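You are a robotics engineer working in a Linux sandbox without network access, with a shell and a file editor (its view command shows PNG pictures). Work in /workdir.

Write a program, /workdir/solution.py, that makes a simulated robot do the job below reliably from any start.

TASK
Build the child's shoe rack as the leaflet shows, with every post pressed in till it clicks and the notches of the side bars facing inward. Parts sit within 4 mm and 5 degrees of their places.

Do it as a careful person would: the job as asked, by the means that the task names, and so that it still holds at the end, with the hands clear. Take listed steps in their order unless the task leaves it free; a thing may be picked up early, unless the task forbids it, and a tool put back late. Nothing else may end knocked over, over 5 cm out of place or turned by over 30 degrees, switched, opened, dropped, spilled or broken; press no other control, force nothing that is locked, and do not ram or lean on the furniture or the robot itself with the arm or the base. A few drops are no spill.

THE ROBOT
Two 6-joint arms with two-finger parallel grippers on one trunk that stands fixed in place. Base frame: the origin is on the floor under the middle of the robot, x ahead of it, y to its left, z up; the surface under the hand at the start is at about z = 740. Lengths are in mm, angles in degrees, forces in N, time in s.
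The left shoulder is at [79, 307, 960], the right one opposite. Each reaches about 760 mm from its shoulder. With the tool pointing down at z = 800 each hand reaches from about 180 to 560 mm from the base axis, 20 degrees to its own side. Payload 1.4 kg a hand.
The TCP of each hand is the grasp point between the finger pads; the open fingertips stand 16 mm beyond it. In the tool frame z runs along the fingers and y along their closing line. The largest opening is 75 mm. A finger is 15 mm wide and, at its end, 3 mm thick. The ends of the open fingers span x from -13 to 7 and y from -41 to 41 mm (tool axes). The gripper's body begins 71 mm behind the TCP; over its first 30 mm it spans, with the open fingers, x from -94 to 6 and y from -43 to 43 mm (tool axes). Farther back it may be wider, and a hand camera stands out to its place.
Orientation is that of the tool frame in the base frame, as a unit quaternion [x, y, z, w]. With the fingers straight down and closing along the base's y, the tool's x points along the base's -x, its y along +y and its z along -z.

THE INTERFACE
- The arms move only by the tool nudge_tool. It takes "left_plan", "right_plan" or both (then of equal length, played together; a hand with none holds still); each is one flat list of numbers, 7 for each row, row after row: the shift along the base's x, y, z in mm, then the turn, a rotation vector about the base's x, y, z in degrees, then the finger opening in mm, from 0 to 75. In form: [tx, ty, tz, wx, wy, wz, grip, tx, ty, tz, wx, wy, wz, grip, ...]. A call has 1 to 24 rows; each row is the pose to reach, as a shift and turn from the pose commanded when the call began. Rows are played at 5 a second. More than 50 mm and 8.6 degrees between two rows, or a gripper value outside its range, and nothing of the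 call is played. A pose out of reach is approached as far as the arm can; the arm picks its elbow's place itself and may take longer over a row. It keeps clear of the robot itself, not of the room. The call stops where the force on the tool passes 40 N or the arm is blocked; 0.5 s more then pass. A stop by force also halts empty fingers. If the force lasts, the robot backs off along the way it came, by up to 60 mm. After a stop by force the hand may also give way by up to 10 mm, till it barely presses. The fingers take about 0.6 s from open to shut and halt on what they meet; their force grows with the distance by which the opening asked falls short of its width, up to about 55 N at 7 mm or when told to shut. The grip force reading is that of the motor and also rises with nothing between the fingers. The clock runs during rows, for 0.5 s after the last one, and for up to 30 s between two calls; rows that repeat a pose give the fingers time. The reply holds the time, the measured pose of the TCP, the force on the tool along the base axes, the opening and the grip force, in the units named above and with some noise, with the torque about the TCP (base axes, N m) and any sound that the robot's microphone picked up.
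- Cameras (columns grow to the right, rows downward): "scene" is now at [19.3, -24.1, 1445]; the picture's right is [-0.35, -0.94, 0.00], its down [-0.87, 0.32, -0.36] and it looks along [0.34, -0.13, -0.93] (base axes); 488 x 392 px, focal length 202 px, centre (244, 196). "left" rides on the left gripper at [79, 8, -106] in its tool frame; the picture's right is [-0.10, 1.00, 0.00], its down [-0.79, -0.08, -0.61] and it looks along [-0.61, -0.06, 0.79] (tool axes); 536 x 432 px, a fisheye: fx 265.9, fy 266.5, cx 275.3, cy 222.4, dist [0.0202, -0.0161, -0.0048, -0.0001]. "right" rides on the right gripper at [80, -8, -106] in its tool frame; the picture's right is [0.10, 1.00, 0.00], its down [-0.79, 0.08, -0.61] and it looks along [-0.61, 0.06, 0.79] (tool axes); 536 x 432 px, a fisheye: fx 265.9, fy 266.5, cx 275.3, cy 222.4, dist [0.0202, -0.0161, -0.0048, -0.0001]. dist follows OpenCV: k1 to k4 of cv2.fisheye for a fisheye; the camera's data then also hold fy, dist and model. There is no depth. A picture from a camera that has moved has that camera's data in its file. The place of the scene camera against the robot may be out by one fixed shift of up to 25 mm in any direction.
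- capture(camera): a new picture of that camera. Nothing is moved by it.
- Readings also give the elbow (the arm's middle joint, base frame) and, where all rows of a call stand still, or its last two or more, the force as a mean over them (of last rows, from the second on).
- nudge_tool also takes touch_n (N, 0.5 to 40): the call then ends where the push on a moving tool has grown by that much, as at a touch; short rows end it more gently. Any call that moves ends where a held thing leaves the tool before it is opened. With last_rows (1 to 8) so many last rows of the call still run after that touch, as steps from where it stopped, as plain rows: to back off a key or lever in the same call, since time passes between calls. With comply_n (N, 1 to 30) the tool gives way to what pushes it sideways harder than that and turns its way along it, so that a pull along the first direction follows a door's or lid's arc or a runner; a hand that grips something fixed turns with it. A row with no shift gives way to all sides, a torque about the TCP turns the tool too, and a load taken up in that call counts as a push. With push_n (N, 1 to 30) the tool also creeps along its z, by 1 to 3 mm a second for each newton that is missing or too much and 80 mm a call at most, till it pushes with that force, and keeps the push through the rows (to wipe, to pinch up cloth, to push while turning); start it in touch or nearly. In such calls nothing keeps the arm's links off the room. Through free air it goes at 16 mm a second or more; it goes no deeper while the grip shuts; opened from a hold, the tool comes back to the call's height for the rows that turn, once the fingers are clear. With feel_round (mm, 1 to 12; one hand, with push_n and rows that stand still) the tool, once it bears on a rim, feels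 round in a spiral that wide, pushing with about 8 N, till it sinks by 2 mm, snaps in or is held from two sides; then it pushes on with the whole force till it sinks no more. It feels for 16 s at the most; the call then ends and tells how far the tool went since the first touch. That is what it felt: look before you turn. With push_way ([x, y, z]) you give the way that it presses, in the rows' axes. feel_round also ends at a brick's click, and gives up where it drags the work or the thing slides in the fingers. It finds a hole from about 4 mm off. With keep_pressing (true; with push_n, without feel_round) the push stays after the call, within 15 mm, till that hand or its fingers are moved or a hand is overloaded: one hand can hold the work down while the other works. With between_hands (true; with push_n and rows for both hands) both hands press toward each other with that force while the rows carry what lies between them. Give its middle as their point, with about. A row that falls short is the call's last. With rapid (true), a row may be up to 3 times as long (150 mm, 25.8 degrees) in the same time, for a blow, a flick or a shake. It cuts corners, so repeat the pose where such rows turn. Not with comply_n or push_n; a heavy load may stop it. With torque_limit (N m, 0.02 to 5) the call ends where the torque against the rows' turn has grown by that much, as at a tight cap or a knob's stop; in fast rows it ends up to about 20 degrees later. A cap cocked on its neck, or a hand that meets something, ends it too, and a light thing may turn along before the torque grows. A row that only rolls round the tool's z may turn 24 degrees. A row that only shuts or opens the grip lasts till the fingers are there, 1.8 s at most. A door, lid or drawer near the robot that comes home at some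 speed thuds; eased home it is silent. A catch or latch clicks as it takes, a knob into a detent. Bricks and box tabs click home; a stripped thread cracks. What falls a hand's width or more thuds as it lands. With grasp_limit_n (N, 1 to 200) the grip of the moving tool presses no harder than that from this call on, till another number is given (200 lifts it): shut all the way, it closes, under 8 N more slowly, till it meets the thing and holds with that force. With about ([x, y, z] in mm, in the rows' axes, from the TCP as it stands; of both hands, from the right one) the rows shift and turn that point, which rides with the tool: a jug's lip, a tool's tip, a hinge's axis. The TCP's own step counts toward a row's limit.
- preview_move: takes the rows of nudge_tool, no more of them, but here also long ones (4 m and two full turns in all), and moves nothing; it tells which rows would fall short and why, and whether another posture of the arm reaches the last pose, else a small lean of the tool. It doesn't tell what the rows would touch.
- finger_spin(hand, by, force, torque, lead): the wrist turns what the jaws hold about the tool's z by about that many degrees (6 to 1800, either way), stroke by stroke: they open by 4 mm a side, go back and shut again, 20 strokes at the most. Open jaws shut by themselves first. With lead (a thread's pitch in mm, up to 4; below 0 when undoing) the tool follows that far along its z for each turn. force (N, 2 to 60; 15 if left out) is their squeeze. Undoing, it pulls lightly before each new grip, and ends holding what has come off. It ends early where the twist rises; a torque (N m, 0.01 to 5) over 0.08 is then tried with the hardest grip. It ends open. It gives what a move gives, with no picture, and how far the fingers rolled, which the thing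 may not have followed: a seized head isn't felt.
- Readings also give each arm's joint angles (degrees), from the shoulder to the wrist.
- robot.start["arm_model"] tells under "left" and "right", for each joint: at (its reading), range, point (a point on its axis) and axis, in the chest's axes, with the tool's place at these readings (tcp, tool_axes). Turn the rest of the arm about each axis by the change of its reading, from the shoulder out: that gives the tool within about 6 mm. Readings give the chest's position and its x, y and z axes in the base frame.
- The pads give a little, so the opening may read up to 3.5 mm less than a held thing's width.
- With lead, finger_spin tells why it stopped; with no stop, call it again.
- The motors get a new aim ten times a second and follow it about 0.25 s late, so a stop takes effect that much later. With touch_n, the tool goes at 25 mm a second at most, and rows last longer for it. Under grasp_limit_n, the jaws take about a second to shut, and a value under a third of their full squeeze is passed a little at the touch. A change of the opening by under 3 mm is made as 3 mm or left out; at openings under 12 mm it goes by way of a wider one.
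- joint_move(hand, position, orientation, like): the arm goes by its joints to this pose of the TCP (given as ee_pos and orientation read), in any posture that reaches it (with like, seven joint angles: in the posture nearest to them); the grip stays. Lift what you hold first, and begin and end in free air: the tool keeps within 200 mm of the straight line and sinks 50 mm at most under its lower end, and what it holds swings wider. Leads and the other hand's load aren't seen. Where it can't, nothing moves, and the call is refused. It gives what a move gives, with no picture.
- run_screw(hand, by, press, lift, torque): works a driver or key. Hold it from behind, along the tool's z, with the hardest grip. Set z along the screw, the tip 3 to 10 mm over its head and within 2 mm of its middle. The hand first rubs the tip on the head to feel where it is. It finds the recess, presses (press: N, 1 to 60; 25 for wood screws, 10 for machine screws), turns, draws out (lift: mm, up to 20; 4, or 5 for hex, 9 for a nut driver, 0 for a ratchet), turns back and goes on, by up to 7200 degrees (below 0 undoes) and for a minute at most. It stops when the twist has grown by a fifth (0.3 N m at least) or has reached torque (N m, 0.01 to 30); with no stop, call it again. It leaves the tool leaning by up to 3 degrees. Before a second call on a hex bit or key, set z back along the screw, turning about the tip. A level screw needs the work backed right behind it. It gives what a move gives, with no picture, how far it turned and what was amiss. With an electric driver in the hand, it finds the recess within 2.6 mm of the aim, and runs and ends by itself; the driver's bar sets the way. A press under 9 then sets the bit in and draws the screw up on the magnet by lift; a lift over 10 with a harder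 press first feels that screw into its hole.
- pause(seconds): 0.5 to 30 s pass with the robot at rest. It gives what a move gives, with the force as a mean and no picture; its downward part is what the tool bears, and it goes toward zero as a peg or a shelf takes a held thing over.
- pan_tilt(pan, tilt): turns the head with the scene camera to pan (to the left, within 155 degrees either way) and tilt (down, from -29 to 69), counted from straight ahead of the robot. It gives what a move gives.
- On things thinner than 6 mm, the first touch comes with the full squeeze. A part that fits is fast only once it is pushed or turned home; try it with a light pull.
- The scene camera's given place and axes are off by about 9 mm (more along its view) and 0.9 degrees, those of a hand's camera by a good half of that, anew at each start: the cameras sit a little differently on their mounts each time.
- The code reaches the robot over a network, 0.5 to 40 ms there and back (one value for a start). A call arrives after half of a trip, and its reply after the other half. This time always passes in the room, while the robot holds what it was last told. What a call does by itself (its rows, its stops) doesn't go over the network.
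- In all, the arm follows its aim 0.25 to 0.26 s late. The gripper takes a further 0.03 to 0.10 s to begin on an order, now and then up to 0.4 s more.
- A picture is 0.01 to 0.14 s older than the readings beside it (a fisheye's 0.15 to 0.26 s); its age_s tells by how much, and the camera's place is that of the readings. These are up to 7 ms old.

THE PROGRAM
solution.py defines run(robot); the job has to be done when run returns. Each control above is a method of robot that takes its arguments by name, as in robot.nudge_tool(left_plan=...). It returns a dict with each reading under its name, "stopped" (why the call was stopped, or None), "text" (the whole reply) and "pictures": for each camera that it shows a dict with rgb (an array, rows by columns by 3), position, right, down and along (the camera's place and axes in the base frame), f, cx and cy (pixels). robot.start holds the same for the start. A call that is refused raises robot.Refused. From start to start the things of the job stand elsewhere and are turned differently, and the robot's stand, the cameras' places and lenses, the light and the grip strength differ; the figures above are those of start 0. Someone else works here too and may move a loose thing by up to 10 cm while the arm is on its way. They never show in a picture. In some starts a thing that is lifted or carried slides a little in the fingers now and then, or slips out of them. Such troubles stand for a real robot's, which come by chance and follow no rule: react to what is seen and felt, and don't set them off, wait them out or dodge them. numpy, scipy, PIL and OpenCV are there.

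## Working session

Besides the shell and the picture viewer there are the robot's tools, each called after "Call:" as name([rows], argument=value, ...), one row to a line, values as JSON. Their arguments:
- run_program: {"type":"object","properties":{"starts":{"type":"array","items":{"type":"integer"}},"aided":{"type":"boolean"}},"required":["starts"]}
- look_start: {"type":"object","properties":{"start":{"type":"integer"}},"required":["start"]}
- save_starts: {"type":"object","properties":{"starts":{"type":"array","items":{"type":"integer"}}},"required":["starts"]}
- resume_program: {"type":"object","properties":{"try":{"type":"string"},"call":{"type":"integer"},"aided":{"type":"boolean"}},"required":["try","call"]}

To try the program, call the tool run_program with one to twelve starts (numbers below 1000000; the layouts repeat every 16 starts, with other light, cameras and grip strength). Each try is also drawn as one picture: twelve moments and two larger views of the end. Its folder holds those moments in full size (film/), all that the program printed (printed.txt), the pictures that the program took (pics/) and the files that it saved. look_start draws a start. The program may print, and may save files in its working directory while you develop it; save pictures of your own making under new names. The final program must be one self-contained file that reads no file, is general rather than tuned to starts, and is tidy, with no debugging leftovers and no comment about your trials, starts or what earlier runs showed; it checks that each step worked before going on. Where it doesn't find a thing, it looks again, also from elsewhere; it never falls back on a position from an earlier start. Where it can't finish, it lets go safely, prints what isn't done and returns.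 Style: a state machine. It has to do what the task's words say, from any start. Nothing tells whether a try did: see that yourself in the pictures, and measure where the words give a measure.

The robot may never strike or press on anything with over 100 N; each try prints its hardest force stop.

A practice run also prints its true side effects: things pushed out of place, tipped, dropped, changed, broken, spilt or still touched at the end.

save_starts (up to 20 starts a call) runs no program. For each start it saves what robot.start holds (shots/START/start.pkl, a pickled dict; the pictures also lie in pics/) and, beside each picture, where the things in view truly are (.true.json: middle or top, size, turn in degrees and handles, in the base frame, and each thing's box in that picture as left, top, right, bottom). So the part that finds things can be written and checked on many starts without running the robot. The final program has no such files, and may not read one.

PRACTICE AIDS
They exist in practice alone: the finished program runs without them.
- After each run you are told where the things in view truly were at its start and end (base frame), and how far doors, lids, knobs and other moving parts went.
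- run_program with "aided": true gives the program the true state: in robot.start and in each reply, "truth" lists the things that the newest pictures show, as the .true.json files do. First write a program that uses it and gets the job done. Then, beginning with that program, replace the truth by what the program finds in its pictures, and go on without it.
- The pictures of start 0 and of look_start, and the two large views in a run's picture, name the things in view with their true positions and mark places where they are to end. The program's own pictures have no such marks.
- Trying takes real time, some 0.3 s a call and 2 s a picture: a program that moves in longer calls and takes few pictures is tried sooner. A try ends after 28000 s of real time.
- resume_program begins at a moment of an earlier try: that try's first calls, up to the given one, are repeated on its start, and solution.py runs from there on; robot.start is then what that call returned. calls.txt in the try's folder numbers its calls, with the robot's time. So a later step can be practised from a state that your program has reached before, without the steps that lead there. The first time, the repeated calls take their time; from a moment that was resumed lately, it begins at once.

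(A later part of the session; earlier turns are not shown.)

```bash
cd /workdir; ls runs; cat runs/012*/printed.txt runs/014*/printed.txt
```

```text
002_start7
003_start4
004_start4
005_start4
006_start4
007_start4
008_start4
009_start4
010_start4
011_start4
012_start0
012_start14
012_start3
012_start9
go ['stops so far: 1, the hardest at 40 N', 'stopped in row 7 (left hand): the force on the tool passed its limit at 40 N (the readings are from after the stop); the commanded pose is now the measured one']
left [540, 150, 920] lead [ 0.4   0.8   3.57 -3.9   1.    1.  ]
ilc3 ['stops so far: 1, the hardest at 40 N']
  n 3 tip err [-32.03  17.89  18.59] e [ 1.23  4.57  1.76 -9.43  1.05  1.64]
ilc3 ['stops so far: 1, the hardest at 40 N']
  n 3 tip err [-26.08  14.91  15.62] e [  2.     8.04   0.71 -14.75   1.23   2.23]
ilc3 ['stops so far: 2, the hardest at 47 N', 'stopped in row 8 (left hand): the force on the tool passed its limit at 47 N (the readings are from after the stop); the commanded pose is now the measured one']
  n 3 tip err [-36.28  20.31  21.04] e [0. 0. 0. 0. 0. 0.]
ilc3 ['stops so far: 2, the hardest at 47 N']
  n 3 tip err [-31.34  17.38  25.38] e [ 0.86  3.28  1.75 -9.2   0.26  0.89]
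ilc7 ['stops so far: 2, the hardest at 47 N']
  n 7 tip err [-33.59  17.92  17.58] e [  1.19   4.12   2.38 -10.18   1.17   1.85]
ilc7 ['stops so far: 2, the hardest at 47 N']
  n 7 tip err [-27.15  15.01  11.28] e [  1.91   6.97   1.45 -15.58   1.31   2.46]
ilc7 ['stops so far: 3, the hardest at 47 N', 'stopped in row 7 (left hand): the force on the tool passed its limit at 42 N (the readings are from after the stop); the commanded pose is now the measured one']
  n 7 tip err [-38.17  20.83  20.84] e [0. 0. 0. 0. 0. 0.]
ilc7 ['stops so far: 3, the hardest at 47 N']
  n 7 tip err [-32.06  17.33  24.59] e [ 0.89  3.12  1.92 -9.48  0.36  0.89]
cont ['stops so far: 3, the hardest at 47 N']
  cont tip err [-24.43  13.5   25.08] e [  1.63   7.19   1.94 -15.92   0.65   1.39]
cont ['stops so far: 3, the hardest at 47 N']
  cont tip err [-23.83  13.1   26.08] e [  1.62   7.2    2.17 -16.12   0.71   1.4 ]
go ['stops so far: 4, the hardest at 47 N', 'stopped in row 2 (left hand): the force on the tool passed its limit at 41 N (the readings are from after the stop); the commanded pose is now the measured one']
left [380, 160, 920] lead [ 0.4   0.9   3.22 -4.12  1.    1.  ]
ilc3 ['stops so far: 4, the hardest at 47 N']
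  n 3 tip err [-2.85 -0.32 -3.99] e [ 0.4   0.8   1.16 -1.57  1.27  0.77]
ilc3 ['stops so far: 4, the hardest at 47 N']
  n 3 tip err [-0.26  0.   -1.2 ] e [ 0.19  1.01  0.59 -1.01  1.05  0.87]
ilc3 ['stops so far: 4, the hardest at 47 N']
  n 3 tip err [ 2.73 -2.53  1.  ] e [ 0.17  0.12  1.84 -1.5   1.33  0.9 ]
ilc3 ['stops so far: 4, the hardest at 47 N']
  n 3 tip err [-1.26  0.81 -1.3 ] e [ 0.13 -0.23  2.01 -1.79  1.23  1.01]
ilc7 ['stops so far: 4, the hardest at 47 N']
  n 7 tip err [-1.2  -1.24 -5.89] e [ 0.27  0.21  1.41 -1.33  1.19  0.95]
ilc7 ['stops so far: 4, the hardest at 47 N']
  n 7 tip err [-0.54 -0.    1.5 ] e [ 0.15  0.42  1.5  -1.59  0.99  0.77]
ilc7 ['stops so far: 4, the hardest at 47 N']
  n 7 tip err [ 0.03 -1.62 -0.2 ] e [ 0.11  0.21  1.7  -1.63  1.29  0.9 ]
ilc7 ['stops so far: 4, the hardest at 47 N']
  n 7 tip err [-0.7   1.43 -1.7 ] e [ 0.02  0.47  0.99 -1.09  0.87  0.69]
cont ['stops so far: 4, the hardest at 47 N']
  cont tip err [0.32 0.71 0.5 ] e [-0.06  0.51  1.06 -1.2   0.54  0.5 ]
cont ['stops so far: 4, the hardest at 47 N']
  cont tip err [0.52 0.51 1.  ] e [-0.07  0.5   1.17 -1.27  0.54  0.5 ]
go ['stops so far: 4, the hardest at 47 N']
left [520, 150, 1000] lead [ 0.4   0.8   4.01 -4.07  1.    1.  ]
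ilc3 ['stops so far: 4, the hardest at 47 N']
  n 3 tip err [-1.54 -2.75 -5.99] e [-0.    0.7   1.22 -1.43  0.75  0.6 ]
ilc3 ['stops so far: 4, the hardest at 47 N']
  n 3 tip err [ 1.07 -1.74  0.9 ] e [-0.16  0.35  1.88 -1.74  0.82  0.75]
ilc3 ['stops so far: 4, the hardest at 47 N']
  n 3 tip err [-2.17 -0.15 -3.1 ] e [-0.18  0.39  1.3  -1.54  1.09  1.01]
ilc3 ['stops so far: 4, the hardest at 47 N']
  n 3 tip err [ 1.62 -0.33  2.7 ] e [-0.1   0.49  1.58 -1.54  1.15  0.88]
ilc7 ['stops so far: 4, the hardest at 47 N']
  n 7 tip err [-0.6  -2.74 -5.49] e [ 0.08  0.61  1.44 -1.51  0.77  0.5 ]
ilc7 ['stops so far: 4, the hardest at 47 N']
  n 7 tip err [-2.71 -1.17 -4.79] e [-0.17  0.19  1.3  -1.7   0.82  0.58]
ilc7 ['stops so far: 4, the hardest at 47 N']
  n 7 tip err [ 2.54 -0.06  3.  ] e [ 0.11  0.06  1.95 -1.89  1.37  0.84]
ilc7 ['stops so far: 4, the hardest at 47 N']
  n 7 tip err [-0.87  1.29 -1.3 ] e [ 0.16  0.07  1.74 -1.88  1.14  0.69]
cont ['stops so far: 4, the hardest at 47 N']
  cont tip err [0.37 0.43 2.2 ] e [ 0.11  0.16  2.08 -2.24  0.8   0.45]
cont ['stops so far: 4, the hardest at 47 N']
  cont tip err [0.83 0.29 3.2 ] e [ 0.11  0.24  2.11 -2.19  0.8   0.46]
go ['stops so far: 4, the hardest at 47 N']
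tour ['stops so far: 4, the hardest at 47 N']
tour ['stops so far: 4, the hardest at 47 N']
tour ['stops so far: 4, the hardest at 47 N']
tour ['stops so far: 4, the hardest at 47 N']
tour ['stops so far: 4, the hardest at 47 N']
tour ['stops so far: 4, the hardest at 47 N']
tour ['stops so far: 4, the hardest at 47 N']
tour ['stops so far: 4, the hardest at 47 N']
go ['stops so far: 4, the hardest at 47 N']
right [540, 150, 920] lead [ 0.4   0.8   3.14 -3.88  1.    1.  ]
ilc3 ['stops so far: 4, the hardest at 47 N']
  n 3 tip err [ 4.74  3.91 -1.17] e [0.56 1.6  0.31 0.53 1.59 0.45]
ilc3 ['stops so far: 4, the hardest at 47 N']
  n 3 tip err [-2.64  0.15  1.2 ] e [ 0.45  1.74  0.53 -0.2   1.52  0.21]
ilc3 ['stops so far: 4, the hardest at 47 N']
  n 3 tip err [ 0.26  1.97 -0.1 ] e [0.29 1.91 0.14 0.35 1.61 0.  ]
ilc3 ['stops so far: 4, the hardest at 47 N']
  n 3 tip err [ 1.18 -0.15 -0.9 ] e [0.31 1.82 0.   0.73 1.53 0.06]
ilc7 ['stops so far: 4, the hardest at 47 N']
  n 7 tip err [4.   5.2  0.73] e [0.42 1.75 0.59 0.06 1.52 0.13]
ilc7 ['stops so far: 4, the hardest at 47 N']
  n 7 tip err [ 0.43  0.27 -0.2 ] e [ 0.53  1.59  0.78 -0.    1.74  0.11]
ilc7 ['stops so far: 4, the hardest at 47 N']
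  n 7 tip err [ 0.58 -0.8   0.5 ] e [0.58 1.82 0.48 0.34 1.65 0.21]
ilc7 ['stops so far: 4, the hardest at 47 N']
  n 7 tip err [ 0.14  0.21 -0.8 ] e [0.56 1.5  0.82 0.11 1.58 0.07]
cont ['stops so far: 4, the hardest at 47 N']
  cont tip err [-0.92 -0.61  0.  ] e [ 0.54  1.36  1.13 -0.39  1.46 -0.05]
cont ['stops so far: 4, the hardest at 47 N']
  cont tip err [-1.03 -0.48 -0.4 ] e [ 0.49  1.45  0.89 -0.15  1.38 -0.06]
go ['stops so far: 4, the hardest at 47 N']
right [380, 160, 920] lead [ 0.4   0.93  3.38 -4.32  1.    1.  ]
ilc3 ['stops so far: 4, the hardest at 47 N']
  n 3 tip err [ 4.96  4.25 -3.39] e [0.75 0.68 0.83 0.39 1.48 0.32]
ilc3 ['stops so far: 4, the hardest at 47 N']
  n 3 tip err [-1.62 -0.04  0.1 ] e [0.67 1.03 0.55 0.32 1.55 0.21]
ilc3 ['stops so far: 4, the hardest at 47 N']
  n 3 tip err [1.16 0.6  0.5 ] e [0.6  0.77 0.86 0.32 1.44 0.16]
ilc3 ['stops so far: 4, the hardest at 47 N']
  n 3 tip err [-2.32 -1.98  0.3 ] e [0.76 1.22 0.55 0.02 1.59 0.41]
ilc7 ['stops so far: 4, the hardest at 47 N']
  n 7 tip err [ 4.51  3.7  -4.09] e [0.81 0.83 0.6  0.44 1.58 0.54]
ilc7 ['stops so far: 4, the hardest at 47 N']
  n 7 tip err [-0.44  0.5   1.5 ] e [0.63 0.91 0.86 0.07 1.46 0.31]
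ilc7 ['stops so far: 4, the hardest at 47 N']
  n 7 tip err [-0.49  0.61  0.2 ] e [0.68 0.89 0.89 0.06 1.72 0.37]
ilc7 ['stops so far: 4, the hardest at 47 N']
  n 7 tip err [-1.6  -1.19  0.4 ] e [ 0.59  1.23  0.67 -0.15  1.52  0.24]
cont ['stops so far: 4, the hardest at 47 N']
  cont tip err [-0.2  -0.39 -0.2 ] e [ 0.49  1.2   0.65 -0.16  1.31  0.11]
cont ['stops so far: 4, the hardest at 47 N']
  cont tip err [-0.   -0.09  0.1 ] e [ 0.44  1.16  0.76 -0.22  1.29  0.1 ]
go ['stops so far: 4, the hardest at 47 N']
left [540, 150, 920] lead [ 0.4   0.8   3.57 -3.9   1.    1.  ]
  n 3 tip err [-0.71  0.07 -3.1 ] e [ 0.55  1.15  1.16 -1.41  1.22  0.62]
  n 3 tip err [-1.71 -0.55 -2.  ] e [ 0.38  1.36  0.42 -0.99  1.26  0.99]
  n 3 tip err [1.13 0.16 2.7 ] e [ 0.37  1.53  0.7  -1.19  1.17  1.06]
  n 3 tip err [-0.28 -0.54  1.1 ] e [ 0.26  1.49  1.04 -1.57  0.91  0.62]
  n 7 tip err [-1.99 -0.95 -2.5 ] e [ 0.3   1.53  0.66 -1.2   1.13  0.91]
  n 7 tip err [-0.34 -0.94  0.4 ] e [ 0.2   1.46  0.89 -1.42  1.05  0.6 ]
  n 7 tip err [-1.45 -0.59 -1.7 ] e [ 0.17  1.52  0.44 -1.16  1.19  0.57]
  n 7 tip err [ 2.28 -0.1   1.6 ] e [ 0.17  1.26  1.2  -1.51  1.11  0.64]
  cont tip err [-0.52  0.74 -1.4 ] e [ 0.17  1.14  1.11 -1.46  1.01  0.69]
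  cont tip err [-0.57  0.8  -1.1 ] e [ 0.15  1.29  0.94 -1.37  0.93  0.61]
left [380, 160, 920] lead [ 0.4   0.9   3.21 -4.12  1.    1.  ]
  n 3 tip err [-2.84 -1.76 -3.59] e [ 0.08  0.82  1.23 -1.58  1.13  0.72]
  n 3 tip err [-1.24 -0.47  0.4 ] e [ 0.03  0.94  1.22 -1.77  1.29  0.78]
  n 3 tip err [ 0.16  0.37 -1.5 ] e [ 0.08  1.08  0.65 -1.16  1.33  0.93]
  n 3 tip err [-0.93  0.03  0.2 ] e [-0.04  1.13  0.67 -1.34  1.18  0.79]
  n 7 tip err [-1.89 -1.59 -3.19] e [ 0.06  0.93  1.13 -1.38  0.95  0.7 ]
  n 7 tip err [-1.86 -0.66 -1.5 ] e [-0.1   1.02  0.73 -1.17  0.98  0.46]
  n 7 tip err [0.56 0.66 0.7 ] e [ 0.05  0.74  1.26 -1.64  1.05  0.64]
  n 7 tip err [ 0.38  0.45 -0.2 ] e [ 0.    1.01  0.85 -1.24  0.8   0.42]
  cont tip err [1.18 0.71 0.7 ] e [ 0.04  1.    1.   -1.28  0.55  0.21]
  cont tip err [0.9  0.58 1.3 ] e [ 0.03  0.87  1.32 -1.64  0.56  0.21]
left [520, 150, 1000] lead [ 0.4   0.8   4.01 -4.07  1.    1.  ]
  n 3 tip err [-2.58 -0.79 -3.79] e [ 0.23  1.27  0.92 -1.55  0.94  0.78]
  n 3 tip err [ 1.23 -1.6  -0.2 ] e [ 0.13  0.9   1.38 -1.66  1.04  0.81]
  n 3 tip err [-1.35 -0.53  0.  ] e [-0.    1.17  1.03 -1.57  0.86  0.54]
  n 3 tip err [ 0.01  0.4  -0.8 ] e [ 0.04  1.1   0.95 -1.47  0.99  0.78]
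  n 7 tip err [-0.92 -1.03 -3.  ] e [ 0.39  1.35  0.78 -1.12  1.21  0.77]
  n 7 tip err [-0.98 -0.5  -0.1 ] e [ 0.35  1.21  1.1  -1.56  1.32  0.79]
  n 7 tip err [ 0.73  0.41 -0.9 ] e [ 0.37  1.24  0.76 -1.09  1.15  0.63]
  n 7 tip err [-1.84 -0.41 -0.8 ] e [ 0.36  1.31  0.63 -1.29  1.37  0.67]
  cont tip err [ 0.66 -1.01  0.7 ] e [ 0.36  0.89  1.48 -1.96  1.59  0.7 ]
  cont tip err [-0.75  0.15 -0.8 ] e [ 0.31  1.06  0.95 -1.71  1.2   0.49]
right [540, 150, 920] lead [ 0.4   0.8   3.14 -3.87  1.    1.  ]
  n 3 tip err [-1.05 -1.62 -2.1 ] e [ 0.57  1.57  0.64 -1.11  1.03  0.96]
  n 3 tip err [ 0.34 -0.   -1.2 ] e [ 0.72  1.35  0.68 -1.02  1.26  0.96]
  n 3 tip err [-0.72  1.    1.1 ] e [ 0.51  1.64  0.52 -1.02  1.17  0.96]
  n 3 tip err [1.14 1.2  0.1 ] e [ 0.34  1.26  1.11 -1.31  1.08  1.06]
  n 7 tip err [-0.06 -0.09 -1.8 ] e [ 0.39  1.34  0.99 -1.19  0.92  0.85]
  n 7 tip err [-0.54 -0.76 -0.1 ] e [ 0.49  1.45  0.83 -1.2   0.95  0.78]
  n 7 tip err [ 0.29 -0.23  0.3 ] e [ 0.52  1.49  0.79 -1.12  0.97  0.89]
  n 7 tip err [-0.94 -0.8  -0.2 ] e [ 0.5   1.58  0.68 -1.23  0.78  0.7 ]
  cont tip err [ 0.07  0.27 -0.2 ] e [ 0.43  1.32  1.04 -1.51  0.61  0.49]
  cont tip err [ 0.17  0.27 -0.6 ] e [ 0.43  1.29  1.   -1.45  0.61  0.49]
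right [380, 160, 920] lead [ 0.4   0.93  3.38 -4.31  1.    1.  ]
  n 3 tip err [-1.03 -2.42 -3.19] e [ 0.47  1.12  0.82 -1.26  0.68  0.76]
  n 3 tip err [-0.19  1.12  0.4 ] e [ 0.49  0.93  1.12 -1.46  0.9   0.66]
  n 3 tip err [-0.05  0.6   0.4 ] e [ 0.51  1.07  1.05 -1.42  1.12  0.95]
  n 3 tip err [ 0.46  0.31 -1.3 ] e [ 0.47  0.8   1.02 -1.19  1.02  0.75]
  n 7 tip err [-1.79 -0.43 -4.09] e [ 0.36  0.72  1.02 -1.27  1.    0.76]
  n 7 tip err [ 0.48 -0.08  1.2 ] e [ 0.31  0.96  1.04 -1.35  0.82  0.65]
  n 7 tip err [-1.59 -0.92 -1.4 ] e [ 0.27  1.14  0.61 -1.23  0.79  0.64]
  n 7 tip err [0.78 1.68 0.8 ] e [ 0.33  1.21  0.66 -1.04  1.2   0.94]
  cont tip err [ 0.27  0.47 -0.4 ] e [ 0.29  0.91  0.89 -1.14  1.18  0.76]
  cont tip err [ 0.04 -0.61  0.1 ] e [ 0.27  0.91  1.03 -1.41  0.9   0.66]
left [540, 150, 920] lead [ 0.4   0.8   3.57 -3.9   1.    1.  ]
  n 3 tip err [-0.32 -0.27 -2.8 ] e [ 0.36  1.62  0.35 -0.67  0.95  0.84]
  n 3 tip err [0.74 0.19 2.7 ] e [ 0.41  1.27  1.58 -1.71  0.93  0.83]
  n 3 tip err [-2.19 -0.28 -7.6 ] e [ 0.44  0.94  0.51 -0.74  1.17  0.82]
  n 3 tip err [2.05 0.1  5.2 ] e [ 0.41  1.03  1.43 -1.44  0.94  0.83]
  n 7 tip err [ 1.97 -0.57  1.3 ] e [ 0.36  1.34  1.67 -1.58  0.75  0.54]
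  n 7 tip err [-0.99 -0.01 -2.2 ] e [ 0.29  1.32  1.25 -1.27  0.7   0.56]
  n 7 tip err [-0.5  -0.66 -1.  ] e [ 0.28  1.53  0.62 -0.7   0.95  0.86]
  n 7 tip err [ 0.35 -0.37  2.1 ] e [ 0.29  1.56  1.05 -1.15  1.01  0.84]
  cont tip err [-0.88 -0.05 -0.4 ] e [ 0.3   1.43  1.23 -1.41  1.06  0.76]
  cont tip err [-0.84  0.12 -0.4 ] e [ 0.29  1.62  0.88 -1.12  0.98  0.76]
left [380, 160, 920] lead [ 0.4   0.9   3.22 -4.12  1.    1.  ]
  n 3 tip err [-0.7   1.28 -2.5 ] e [ 0.58  1.14  1.01 -1.3   1.09  1.09]
  n 3 tip err [-1.08 -0.9  -1.9 ] e [ 0.16  1.08  0.65 -0.96  0.58  0.44]
  n 3 tip err [-0.51 -1.14  1.6 ] e [ 0.23  1.39  0.63 -1.06  1.07  0.77]
  n 3 tip err [0.63 0.85 0.  ] e [ 0.27  1.44  0.55 -0.94  0.88  0.8 ]
  n 7 tip err [ 0.35  0.85 -2.3 ] e [ 0.39  1.1   1.11 -1.25  0.78  0.89]
  n 7 tip err [ 0.66 -0.47  0.3 ] e [ 0.48  0.85  1.46 -1.42  0.98  1.04]
  n 7 tip err [-0.44 -0.03 -0.8 ] e [ 0.44  1.07  0.98 -1.    0.9   0.96]
  n 7 tip err [-0.52  0.28  0.3 ] e [ 0.46  1.09  1.06 -1.2   0.95  1.  ]
  cont tip err [-0.32 -1.22  0.1 ] e [ 0.25  0.95  1.27 -1.34  0.92  0.84]
  cont tip err [ 0.38 -1.12  0.  ] e [ 0.29  0.82  1.37 -1.31  0.91  0.85]
left [520, 150, 1000] lead [ 0.4   0.8   4.02 -4.07  1.    1.  ]
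  n 3 tip err [ 0.66 -0.26 -1.6 ] e [ 0.32  1.07  1.52 -1.62  0.87  1.01]
  n 3 tip err [-0.07  0.11 -1.4 ] e [ 0.3   1.23  0.93 -1.06  0.73  0.88]
  n 3 tip err [-0.03 -1.28 -0.7 ] e [ 0.45  1.04  1.07 -1.09  1.31  0.85]
  n 3 tip err [ 0.11  1.31 -0.8 ] e [ 0.45  1.11  0.75 -0.81  0.99  0.84]
  n 7 tip err [ 0.77  0.17 -1.5 ] e [ 0.37  1.57  0.65 -0.81  0.85  0.93]
  n 7 tip err [-0.7  -0.73 -0.3 ] e [ 0.3   1.46  0.81 -1.03  0.92  0.9 ]
  n 7 tip err [ 0.06  0.04 -1.5 ] e [ 0.24  1.16  0.97 -1.14  0.79  0.96]
  n 7 tip err [0.   0.62 1.8 ] e [ 0.32  1.36  1.07 -1.33  0.76  0.84]
  cont tip err [1.32 0.48 1.7 ] e [ 0.41  1.41  1.3  -1.41  0.71  0.73]
  cont tip err [1.3 0.1 1.5] e [ 0.34  1.34  1.36 -1.44  0.6   0.63]
right [540, 150, 920] lead [ 0.4   0.8   3.14 -3.88  1.    1.  ]
  n 3 tip err [-1.33  1.79 -3.  ] e [ 0.17  1.45  0.56 -0.84  1.1   1.01]
  n 3 tip err [ 2.05  0.47 -0.6 ] e [ 0.22  1.01  1.03 -0.87  1.09  0.89]
  n 3 tip err [0.03 0.27 0.2 ] e [ 0.22  1.07  0.97 -0.82  1.01  0.55]
  n 3 tip err [-0.04 -1.49  1.6 ] e [ 0.23  1.17  1.24 -1.27  0.72  0.61]
  n 7 tip err [-0.17  0.72 -3.4 ] e [ 0.34  1.07  1.03 -1.08  1.01  0.82]
  n 7 tip err [-0.29 -0.22  1.3 ] e [ 0.28  1.24  1.1  -1.31  0.88  0.68]
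  n 7 tip err [-0.13  0.63  0.6 ] e [ 0.23  1.12  1.45 -1.66  0.96  0.74]
  n 7 tip err [-0.35  0.57 -1.8 ] e [ 0.2   1.19  0.89 -1.03  1.03  0.6 ]
  cont tip err [0.26 0.17 1.  ] e [ 0.25  1.49  0.61 -0.78  1.13  0.5 ]
  cont tip err [-0.76 -0.2   0.1 ] e [ 0.24  1.57  0.3  -0.62  1.11  0.47]
right [380, 160, 920] lead [ 0.4   0.93  3.38 -4.32  1.    1.  ]
  n 3 tip err [-2.91  1.11 -3.69] e [ 0.24  1.15  0.68 -1.1   1.25  0.6 ]
  n 3 tip err [ 1.25 -0.23 -0.6 ] e [ 0.18  0.91  0.75 -0.91  1.08  0.68]
  n 3 tip err [1.91 0.04 0.7 ] e [ 0.11  0.53  1.28 -1.13  0.74  0.41]
  n 3 tip err [-0.82 -0.21 -0.7 ] e [ 0.16  0.6   1.08 -1.05  0.99  0.77]
  n 7 tip err [-0.97 -0.09 -2.89] e [ 0.31  0.73  1.27 -1.41  0.95  0.71]
  n 7 tip err [0.44 0.65 0.  ] e [ 0.22  0.78  1.2  -1.25  0.82  0.36]
  n 7 tip err [-0.78 -0.35  0.1 ] e [ 0.23  0.82  1.22 -1.4   0.99  0.81]
  n 7 tip err [ 0.26 -1.35  0.1 ] e [ 0.44  0.78  1.33 -1.61  0.88  0.67]
  cont tip err [ 0.87 -0.91  0.4 ] e [ 0.56  1.11  1.07 -1.38  0.73  0.52]
  cont tip err [ 0.77 -0.81  0.3 ] e [ 0.55  1.13  0.99 -1.3   0.74  0.52]
left [540, 150, 920] lead [ 0.4   0.8   3.57 -3.9   1.    1.  ]
  n 3 tip err [-1.8   0.55 -1.89] e [ 0.52  1.31  1.2  -1.73  1.16  0.82]
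  n 3 tip err [0.35 0.81 0.5 ] e [ 0.5   1.27  1.39 -1.88  0.99  0.99]
  n 3 tip err [ 0.94 -0.9  -0.7 ] e [ 0.46  1.23  1.19 -1.44  0.95  0.86]
  n 3 tip err [-1.59  0.49  0.1 ] e [ 0.43  1.37  1.07 -1.65  0.91  0.94]
  n 7 tip err [-1.52  0.04 -1.2 ] e [ 0.38  1.25  1.42 -1.84  1.04  0.92]
  n 7 tip err [-2.51  1.14 -4.5 ] e [ 0.35  1.19  0.64 -1.45  0.81  0.8 ]
  n 7 tip err [ 0.67 -1.01  1.7 ] e [ 0.28  1.11  1.11 -1.73  0.88  0.89]
  n 7 tip err [ 1.69 -1.62  1.41] e [ 0.22  1.53  0.56 -0.95  1.03  0.97]
  cont tip err [ 0.17  0.29 -0.5 ] e [ 0.15  1.33  0.8  -1.11  0.65  0.54]
  cont tip err [1.26 0.06 1.7 ] e [ 0.15  1.3   1.34 -1.52  0.65  0.54]
left [380, 160, 920] lead [ 0.4   0.9   3.22 -4.12  1.    1.  ]
  n 3 tip err [-2.72  0.82 -4.09] e [ 0.17  0.88  1.06 -1.56  0.67  0.58]
  n 3 tip err [ 0.07 -1.55  1.1 ] e [ 0.05  1.09  1.03 -1.51  0.94  0.89]
  n 3 tip err [ 0.16 -0.84 -0.1 ] e [ 0.03  0.7   1.48 -1.8   1.11  0.99]
  n 3 tip err [-0.81  0.95 -0.5 ] e [-0.06  0.88  1.15 -1.64  0.78  0.71]
  n 7 tip err [-2.67  0.66 -3.39] e [ 0.17  1.1   0.93 -1.48  0.7   0.73]
  n 7 tip err [-0.28 -1.4  -1.1 ] e [ 0.1   1.    0.79 -1.24  0.95  0.82]
  n 7 tip err [-0.01  0.45  1.2 ] e [ 0.06  1.02  1.03 -1.55  0.74  0.7 ]
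  n 7 tip err [-0.24 -0.27  0.  ] e [ 0.14  0.94  1.14 -1.65  1.01  0.9 ]
  cont tip err [-0.01  0.25  0.  ] e [ 0.11  0.9   1.16 -1.64  0.88  0.78]
  cont tip err [-0.28  1.3   0.1 ] e [ 0.13  0.96  1.15 -1.79  0.68  0.69]
left [520, 150, 1000] lead [ 0.4   0.8   4.02 -4.07  1.    1.  ]
  n 3 tip err [-3.58 -1.96 -3.89] e [ 0.13  1.17  1.16 -1.93  1.07  0.71]
  n 3 tip err [ 0.21  0.41 -0.9 ] e [ 0.03  1.18  0.92 -1.66  0.72  0.74]
  n 3 tip err [ 0.17 -0.79  0.9 ] e [ 0.08  1.25  0.99 -1.69  0.99  0.78]
  n 3 tip err [-2.16  0.07 -1.9 ] e [-0.03  1.22  0.82 -1.89  0.74  0.43]
  n 7 tip err [-2.23 -1.17 -4.29] e [ 0.28  1.23  0.86 -1.43  1.05  0.7 ]
  n 7 tip err [1.01 0.37 0.6 ] e [ 0.17  1.28  0.83 -1.25  0.78  0.86]
  n 7 tip err [-0.59 -1.11  0.4 ] e [ 0.13  1.34  0.85 -1.32  1.04  0.93]
  n 7 tip err [ 0.06 -0.64  0.6 ] e [ 0.13  1.17  1.28 -1.71  1.18  0.89]
  cont tip err [-0.78  0.76 -2.  ] e [ 0.07  1.13  0.98 -1.55  0.85  0.74]
  cont tip err [ 0.1   0.43 -0.3 ] e [ 0.06  1.16  1.22 -1.63  0.85  0.66]
right [540, 150, 920] lead [ 0.4   0.8   3.14 -3.88  1.    1.  ]
  n 3 tip err [-1.81  2.64 -1.6 ] e [ 0.06  1.46  0.89 -1.25  0.93  0.56]
  n 3 tip err [0.73 1.63 0.6 ] e [ 0.    1.21  1.38 -1.49  1.05  0.35]
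  n 3 tip err [-0.96 -1.18 -0.5 ] e [ 0.1   1.48  0.88 -1.24  1.25  0.86]
  n 3 tip err [ 0.43 -0.07 -0.5 ] e [ 0.05  1.4   0.87 -1.14  0.97  0.52]
  n 7 tip err [-1.19  0.95 -2.2 ] e [ 0.32  1.47  0.71 -1.04  1.02  0.64]
  n 7 tip err [0.91 0.9  0.9 ] e [ 0.25  1.44  0.89 -1.01  1.04  0.65]
  n 7 tip err [-0.54  0.51 -0.4 ] e [ 0.17  1.51  0.72 -0.92  0.98  0.55]
  n 7 tip err [0.55 0.89 0.5 ] e [ 0.2   1.22  1.25 -1.27  1.21  0.64]
  cont tip err [-1.74 -0.04 -1.4 ] e [ 0.25  1.19  1.08 -1.34  1.44  0.73]
  cont tip err [-0.95  0.27  0.7 ] e [ 0.23  1.35  1.24 -1.43  1.44  0.76]
right [380, 160, 920] lead [ 0.4   0.93  3.39 -4.32  1.    1.  ]
  n 3 tip err [-2.17 -0.87 -2.49] e [ 0.57  1.09  1.02 -1.5   1.2   0.78]
  n 3 tip err [0.42 0.96 0.2 ] e [ 0.54  1.18  0.93 -1.29  1.28  0.68]
  n 3 tip err [ 0.24  0.76 -0.7 ] e [ 0.52  0.87  1.05 -1.2   1.36  0.59]
  n 3 tip err [ 0.66 -1.51  0.1 ] e [ 0.56  1.01  0.91 -1.11  1.05  0.61]
  n 7 tip err [-1.14  0.71 -2.2 ] e [ 0.47  1.27  0.83 -1.08  1.2   0.55]
  n 7 tip err [ 0.07  0.1  -0.5 ] e [ 0.51  0.94  1.06 -1.17  1.31  0.77]
  n 7 tip err [-0.74  0.41  0.5 ] e [ 0.37  0.92  1.21 -1.44  1.19  0.39]
  n 7 tip err [ 0.01  0.39 -1.7 ] e [ 0.23  0.73  0.98 -1.03  1.2   0.71]
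  cont tip err [0.19 0.31 0.8 ] e [ 0.1   0.83  1.03 -1.07  1.11  0.84]
  cont tip err [-0.69 -0.03  0.1 ] e [ 0.09  0.87  0.89 -1.08  1.1   0.71]cat: 'runs/014*/printed.txt': No such file or directory
```

```bash
cd /workdir; ls -la . src dev runs | head -120; cat src/a_geometry.py
```

```text
.:
total 44
drwxr-xr-x  9 agent agent 4096 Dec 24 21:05 .
drwxr-xr-x 22 root  root  4096 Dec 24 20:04 ..
drwxr-xr-x  3 agent agent 4096 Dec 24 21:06 dev
-rw-r--r--  1 agent agent  589 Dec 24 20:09 mont.py
drwxr-xr-x  2 agent agent 4096 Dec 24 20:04 pics
drwxr-xr-x 16 agent agent 4096 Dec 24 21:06 runs
drwxr-xr-x 18 agent agent 4096 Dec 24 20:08 shots
-rw-r--r--  1 agent agent   67 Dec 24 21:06 solution.py
drwxr-xr-x  3 agent agent 4096 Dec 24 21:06 src
drwxr-xr-x  3 agent agent 4096 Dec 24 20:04 start0
drwxr-xr-x  2 agent agent 4096 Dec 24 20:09 v

dev:
total 120
drwxr-xr-x 3 agent agent 4096 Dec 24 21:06 .
drwxr-xr-x 9 agent agent 4096 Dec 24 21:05 ..
-rw-r--r-- 1 agent agent 3962 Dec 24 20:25 Ts.pkl
drwxr-xr-x 2 agent agent 4096 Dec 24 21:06 __pycache__
-rw-r--r-- 1 agent agent 2263 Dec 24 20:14 base0.py
-rw-r--r-- 1 agent agent 5042 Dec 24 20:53 base1.py
-rw-r--r-- 1 agent agent  489 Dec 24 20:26 cal4_left.pkl
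-rw-r--r-- 1 agent agent  489 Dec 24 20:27 cal4_right.pkl
-rw-r--r-- 1 agent agent 4110 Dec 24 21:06 exp2.py
-rw-r--r-- 1 agent agent 1982 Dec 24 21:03 fing.pkl
-rw-r--r-- 1 agent agent 1946 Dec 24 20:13 kin.py
-rw-r--r-- 1 agent agent 4056 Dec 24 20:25 shp0.py
-rw-r--r-- 1 agent agent  767 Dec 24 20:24 t1.py
-rw-r--r-- 1 agent agent  396 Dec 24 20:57 t10.py
-rw-r--r-- 1 agent agent 1441 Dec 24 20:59 t11.py
-rw-r--r-- 1 agent agent 3941 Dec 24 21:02 t12.py
-rw-r--r-- 1 agent agent  753 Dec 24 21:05 t13.py
-rw-r--r-- 1 agent agent  774 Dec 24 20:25 t2.py
-rw-r--r-- 1 agent agent 1870 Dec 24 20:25 t3.py
-rw-r--r-- 1 agent agent 2354 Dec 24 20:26 t4.py
-rw-r--r-- 1 agent agent 1280 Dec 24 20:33 t5.py
-rw-r--r-- 1 agent agent 2022 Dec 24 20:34 t6.py
-rw-r--r-- 1 agent agent 1996 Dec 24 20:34 t7.py
-rw-r--r-- 1 agent agent 1418 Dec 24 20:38 t8.py
-rw-r--r-- 1 agent agent  939 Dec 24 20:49 t9.py
-rw-r--r-- 1 agent agent 6797 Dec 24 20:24 trk0.py
-rw-r--r-- 1 agent agent 1626 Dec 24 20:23 vis0.py

runs:
total 64
drwxr-xr-x 16 agent agent 4096 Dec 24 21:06 .
drwxr-xr-x  9 agent agent 4096 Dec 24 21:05 ..
drwxr-xr-x  3 agent agent 4096 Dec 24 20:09 002_start7
drwxr-xr-x  4 agent agent 4096 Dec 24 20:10 003_start4
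drwxr-xr-x  4 agent agent 4096 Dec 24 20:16 004_start4
drwxr-xr-x  4 agent agent 4096 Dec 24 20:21 005_start4
drwxr-xr-x  4 agent agent 4096 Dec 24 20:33 006_start4
drwxr-xr-x  4 agent agent 4096 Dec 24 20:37 007_start4
drwxr-xr-x  4 agent agent 4096 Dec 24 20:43 008_start4
drwxr-xr-x  4 agent agent 4096 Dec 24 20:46 009_start4
drwxr-xr-x  4 agent agent 4096 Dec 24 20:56 010_start4
drwxr-xr-x  4 agent agent 4096 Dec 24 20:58 011_start4
drwxr-xr-x  4 agent agent 4096 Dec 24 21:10 012_start0
drwxr-xr-x  4 agent agent 4096 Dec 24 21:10 012_start14
drwxr-xr-x  4 agent agent 4096 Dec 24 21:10 012_start3
drwxr-xr-x  4 agent agent 4096 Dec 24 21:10 012_start9

src:
total 20
drwxr-xr-x 3 agent agent 4096 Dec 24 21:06 .
drwxr-xr-x 9 agent agent 4096 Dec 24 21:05 ..
drwxr-xr-x 2 agent agent 4096 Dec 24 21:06 __pycache__
-rw-r--r-- 1 agent agent 7158 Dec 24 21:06 a_geometry.py
"""Builds the child's shoe rack with two soft arms and their hand cameras.

Lengths are in mm, forces in N and angles in radians unless a name or a call says degrees.
Poses are 4 x 4 matrices in the base frame; small changes of pose are twists (shift, turn).
"""
import itertools

import cv2
import numpy as np
from scipy.ndimage import gaussian_filter1d, maximum_filter
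from scipy.spatial import ConvexHull
from scipy.spatial.transform import Rotation

HANDS = ("left", "right")
OTHER = {"left": "right", "right": "left"}
TABLE = 740.0
DEG = np.pi / 180
UP = np.array([0.0, 0.0, 1.0])


class Trouble(Exception):
    """A step did not work; the state machine decides what to try next."""


# ---------------------------------------------------------------- geometry

def norm(v):
    return np.linalg.norm(v, axis=-1)


def unit(v):
    v = np.asarray(v, float)
    return v / (norm(v)[..., None] + 1e-12)


def hat(w):
    return np.array([[0, -w[2], w[1]], [w[2], 0, -w[0]], [-w[1], w[0], 0.0]])


def expm(w):
    angle = np.sqrt(w[0] ** 2 + w[1] ** 2 + w[2] ** 2)
    if angle < 1e-12:
        return np.eye(3)
    K = hat(np.asarray(w) / angle)
    return np.eye(3) + np.sin(angle) * K + (1 - np.cos(angle)) * K @ K


def logm(R):
    return Rotation.from_matrix(R).as_rotvec()


def pose(R, p):
    T = np.eye(4)
    T[:3, :3], T[:3, 3] = R, p
    return T


def at(x, y=0.0, z=0.0):
    return pose(np.eye(3), [x, y, z])


def turn(axis, degrees):
    return pose(expm(degrees * DEG * np.eye(3)["xyz".index(axis)]), 0)


def twist(d):
    return pose(expm(d[3:]), d[:3])


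def inv(T):
    R = T[:3, :3].T
    return pose(R, -R @ T[:3, 3])


def apply(T, P):
    return np.asarray(P, float) @ np.swapaxes(T[..., :3, :3], -1, -2) + (T[:3, 3] if T.ndim == 2 else T[..., None, :3, 3])


def shifted(T, d):
    T = T.copy()
    T[..., :3, 3] += d
    return T


def adjoint(T):
    """Takes a twist from the axes of T to those of the base."""
    A = np.zeros((6, 6))
    A[:3, :3] = A[3:, 3:] = T[:3, :3]
    A[:3, 3:] = hat(T[:3, 3]) @ T[:3, :3]
    return A


def between(A, B):
    """Shift and turn, in base axes, that lead from pose A to pose B."""
    return np.r_[B[:3, 3] - A[:3, 3], logm(B[:3, :3] @ A[:3, :3].T)]


def aligned(a, b):
    """The smallest turn that takes direction a to direction b."""
    axis = np.cross(a, b)
    return pose(expm(unit(axis) * np.arctan2(norm(axis), a @ b)), 0)


def tool(p, azimuth=0.0, tilt=0.0):
    """A hand at p that points down, tilted toward the azimuth (both in degrees)."""
    return at(*p) @ turn("z", azimuth) @ turn("y", 180 - tilt)


def heading(v):
    return np.arctan2(v[1], v[0]) / DEG


# ---------------------------------------------------------------- kinematics

JOINTS = [0, 1, 3, 4, 5, 6]


def turned(axis, angle, v):
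    """Vectors v turned about a unit axis, for arrays of angles."""
    c, s = np.cos(angle)[..., None], np.sin(angle)[..., None]
    return v * c + np.cross(axis, v) * s + axis * (np.sum(axis * v, -1)[..., None] * (1 - c))


def angle_about(axis, a, b):
    """The angle about the axis that takes a to b."""
    along = np.sum(a * axis, -1) * np.sum(b * axis, -1)
    return np.arctan2(np.sum(axis * np.cross(a, b), -1), np.sum(a * b, -1) - along)


class Kinematics:
    """One arm: a swivel, three parallel pitch joints and two crossing wrist joints."""

    def __init__(self, start, hand):
        model, chest = start["arm_model"][hand], np.array(start["chest position"])
        self.home = np.array(model["at"])[JOINTS] * DEG
        self.limits = np.array(model["range"])[JOINTS] * DEG
        self.points = np.array(model["point"])[JOINTS] + chest
        self.axes = unit(np.array(model["axis"])[JOINTS])
        axes = Rotation.from_matrix(np.array(model["tool_axes"]).T).as_matrix()
        self.tcp = pose(axes, model["tcp"] + chest)
        p, a = self.points, self.axes
        self.wrist = p[5] + a[5] * ((p[4] - p[5]) @ a[5])

    def frames(self, q):
        """How each link has moved from its home pose: (..., 6, 4, 4)."""
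        q = np.asarray(q) - self.home
        out = np.zeros(q.shape + (4, 4))
        T = np.eye(4)
        for i in range(6):
            K = hat(self.axes[i])
            R = np.eye(3) + np.sin(q[..., i, None, None]) * K + (1 - np.cos(q[..., i, None, None])) * (K @ K)
            E = np.zeros(R.shape[:-2] + (4, 4))
            E[..., :3, :3], E[..., :3, 3], E[..., 3, 3] = R, self.points[i] - R @ self.points[i], 1
            T = out[..., i, :, :] = T @ E
        return out

    def forward(self, q):
        return self.frames(q)[..., 5, :, :] @ self.tcp

    def joint_lines(self, q):
        F = self.frames(q)
        R = F[..., :3, :3]
        return (R @ self.points[..., None])[..., 0] + F[..., :3, 3], (R @ self.axes[..., None])[..., 0]

    def jacobian(self, q, point):
        """Motion of a point that rides with the tool, and the tool's turn, for each joint."""
        p, a = self.joint_lines(q)
        return np.swapaxes(np.concatenate([np.cross(a, np.asarray(point)[..., None, :] - p), a], -1), -1, -2)

    def weight_torque(self, q):
        """About what each joint bears of the arm's weight, in N m."""
        p, a = self.joint_lines(q)
        hand = p[5] + 0.35 * (self.forward(q)[:3, 3] - p[5])
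        masses = [(1, (p[1] + p[2]) / 2, 1.2), (2, (p[2] + p[3]) / 2, 1.0), (3, p[4], 0.45), (4, p[5], 0.4),
                  (5, hand, 0.7)]
        return sum(np.sum(a * np.cross(c - p, -0.00981 * m * UP), 1) * (np.arange(6) <= link) for link, c, m in masses)

    def inverse(self, T):
        """Joint angles for an array of tool poses; NaN where the arm is too short."""
        p, a = self.points, self.axes
        M = T @ inv(self.tcp)
        R = M[..., :3, :3]
        wrist = R @ self.wrist + M[..., :3, 3] - p[0]
        q1 = angle_about(a[0], self.wrist - p[0], wrist)
        wrist, roll = turned(a[0], -q1, wrist) + p[0], turned(a[0], -q1, R @ a[5])
        yaw = unit(np.cross(a[1], roll)) * np.sign(np.cross(a[1], a[5]) @ a[4])
        pitch = angle_about(a[1], a[4], yaw)
        q5 = angle_about(yaw, turned(a[1], pitch, a[5]), roll)
        q6 = angle_about(roll, yaw, turned(a[0], -q1, R @ a[4]))
        flat = np.eye(3) - np.outer(a[1], a[1])
        goal = (wrist - turned(a[1], pitch, self.wrist - p[3]) - p[1]) @ flat
        upper, fore = (p[2] - p[1]) @ flat, (p[3] - p[2]) @ flat
        cos = (np.sum(goal ** 2, -1) - upper @ upper - fore @ fore) / (2 * norm(upper) * norm(fore))
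        bend = angle_about(a[1], upper, fore)
        q3 = np.sign(bend) * np.arccos(np.where(np.abs(cos) < 1, cos, np.nan)) - bend
        q2 = angle_about(a[1], upper + turned(a[1], q3, fore), goal)
        q = self.home + np.stack([q1, q2, q3, pitch - q2 - q3, q5, q6], -1)
        middle = self.limits.mean(1)
        return (q - middle + np.pi) % (2 * np.pi) - np.pi + middle

    def margin(self, q):
        """Distance to the nearest end of a joint's range, in degrees; a straight elbow counts as one."""
        limits = self.limits.copy()
        limits[2, 0] = 22 * DEG
        return np.nan_to_num(np.minimum(q - limits[:, 0], limits[:, 1] - q).min(-1) / DEG, nan=-90.0)
```

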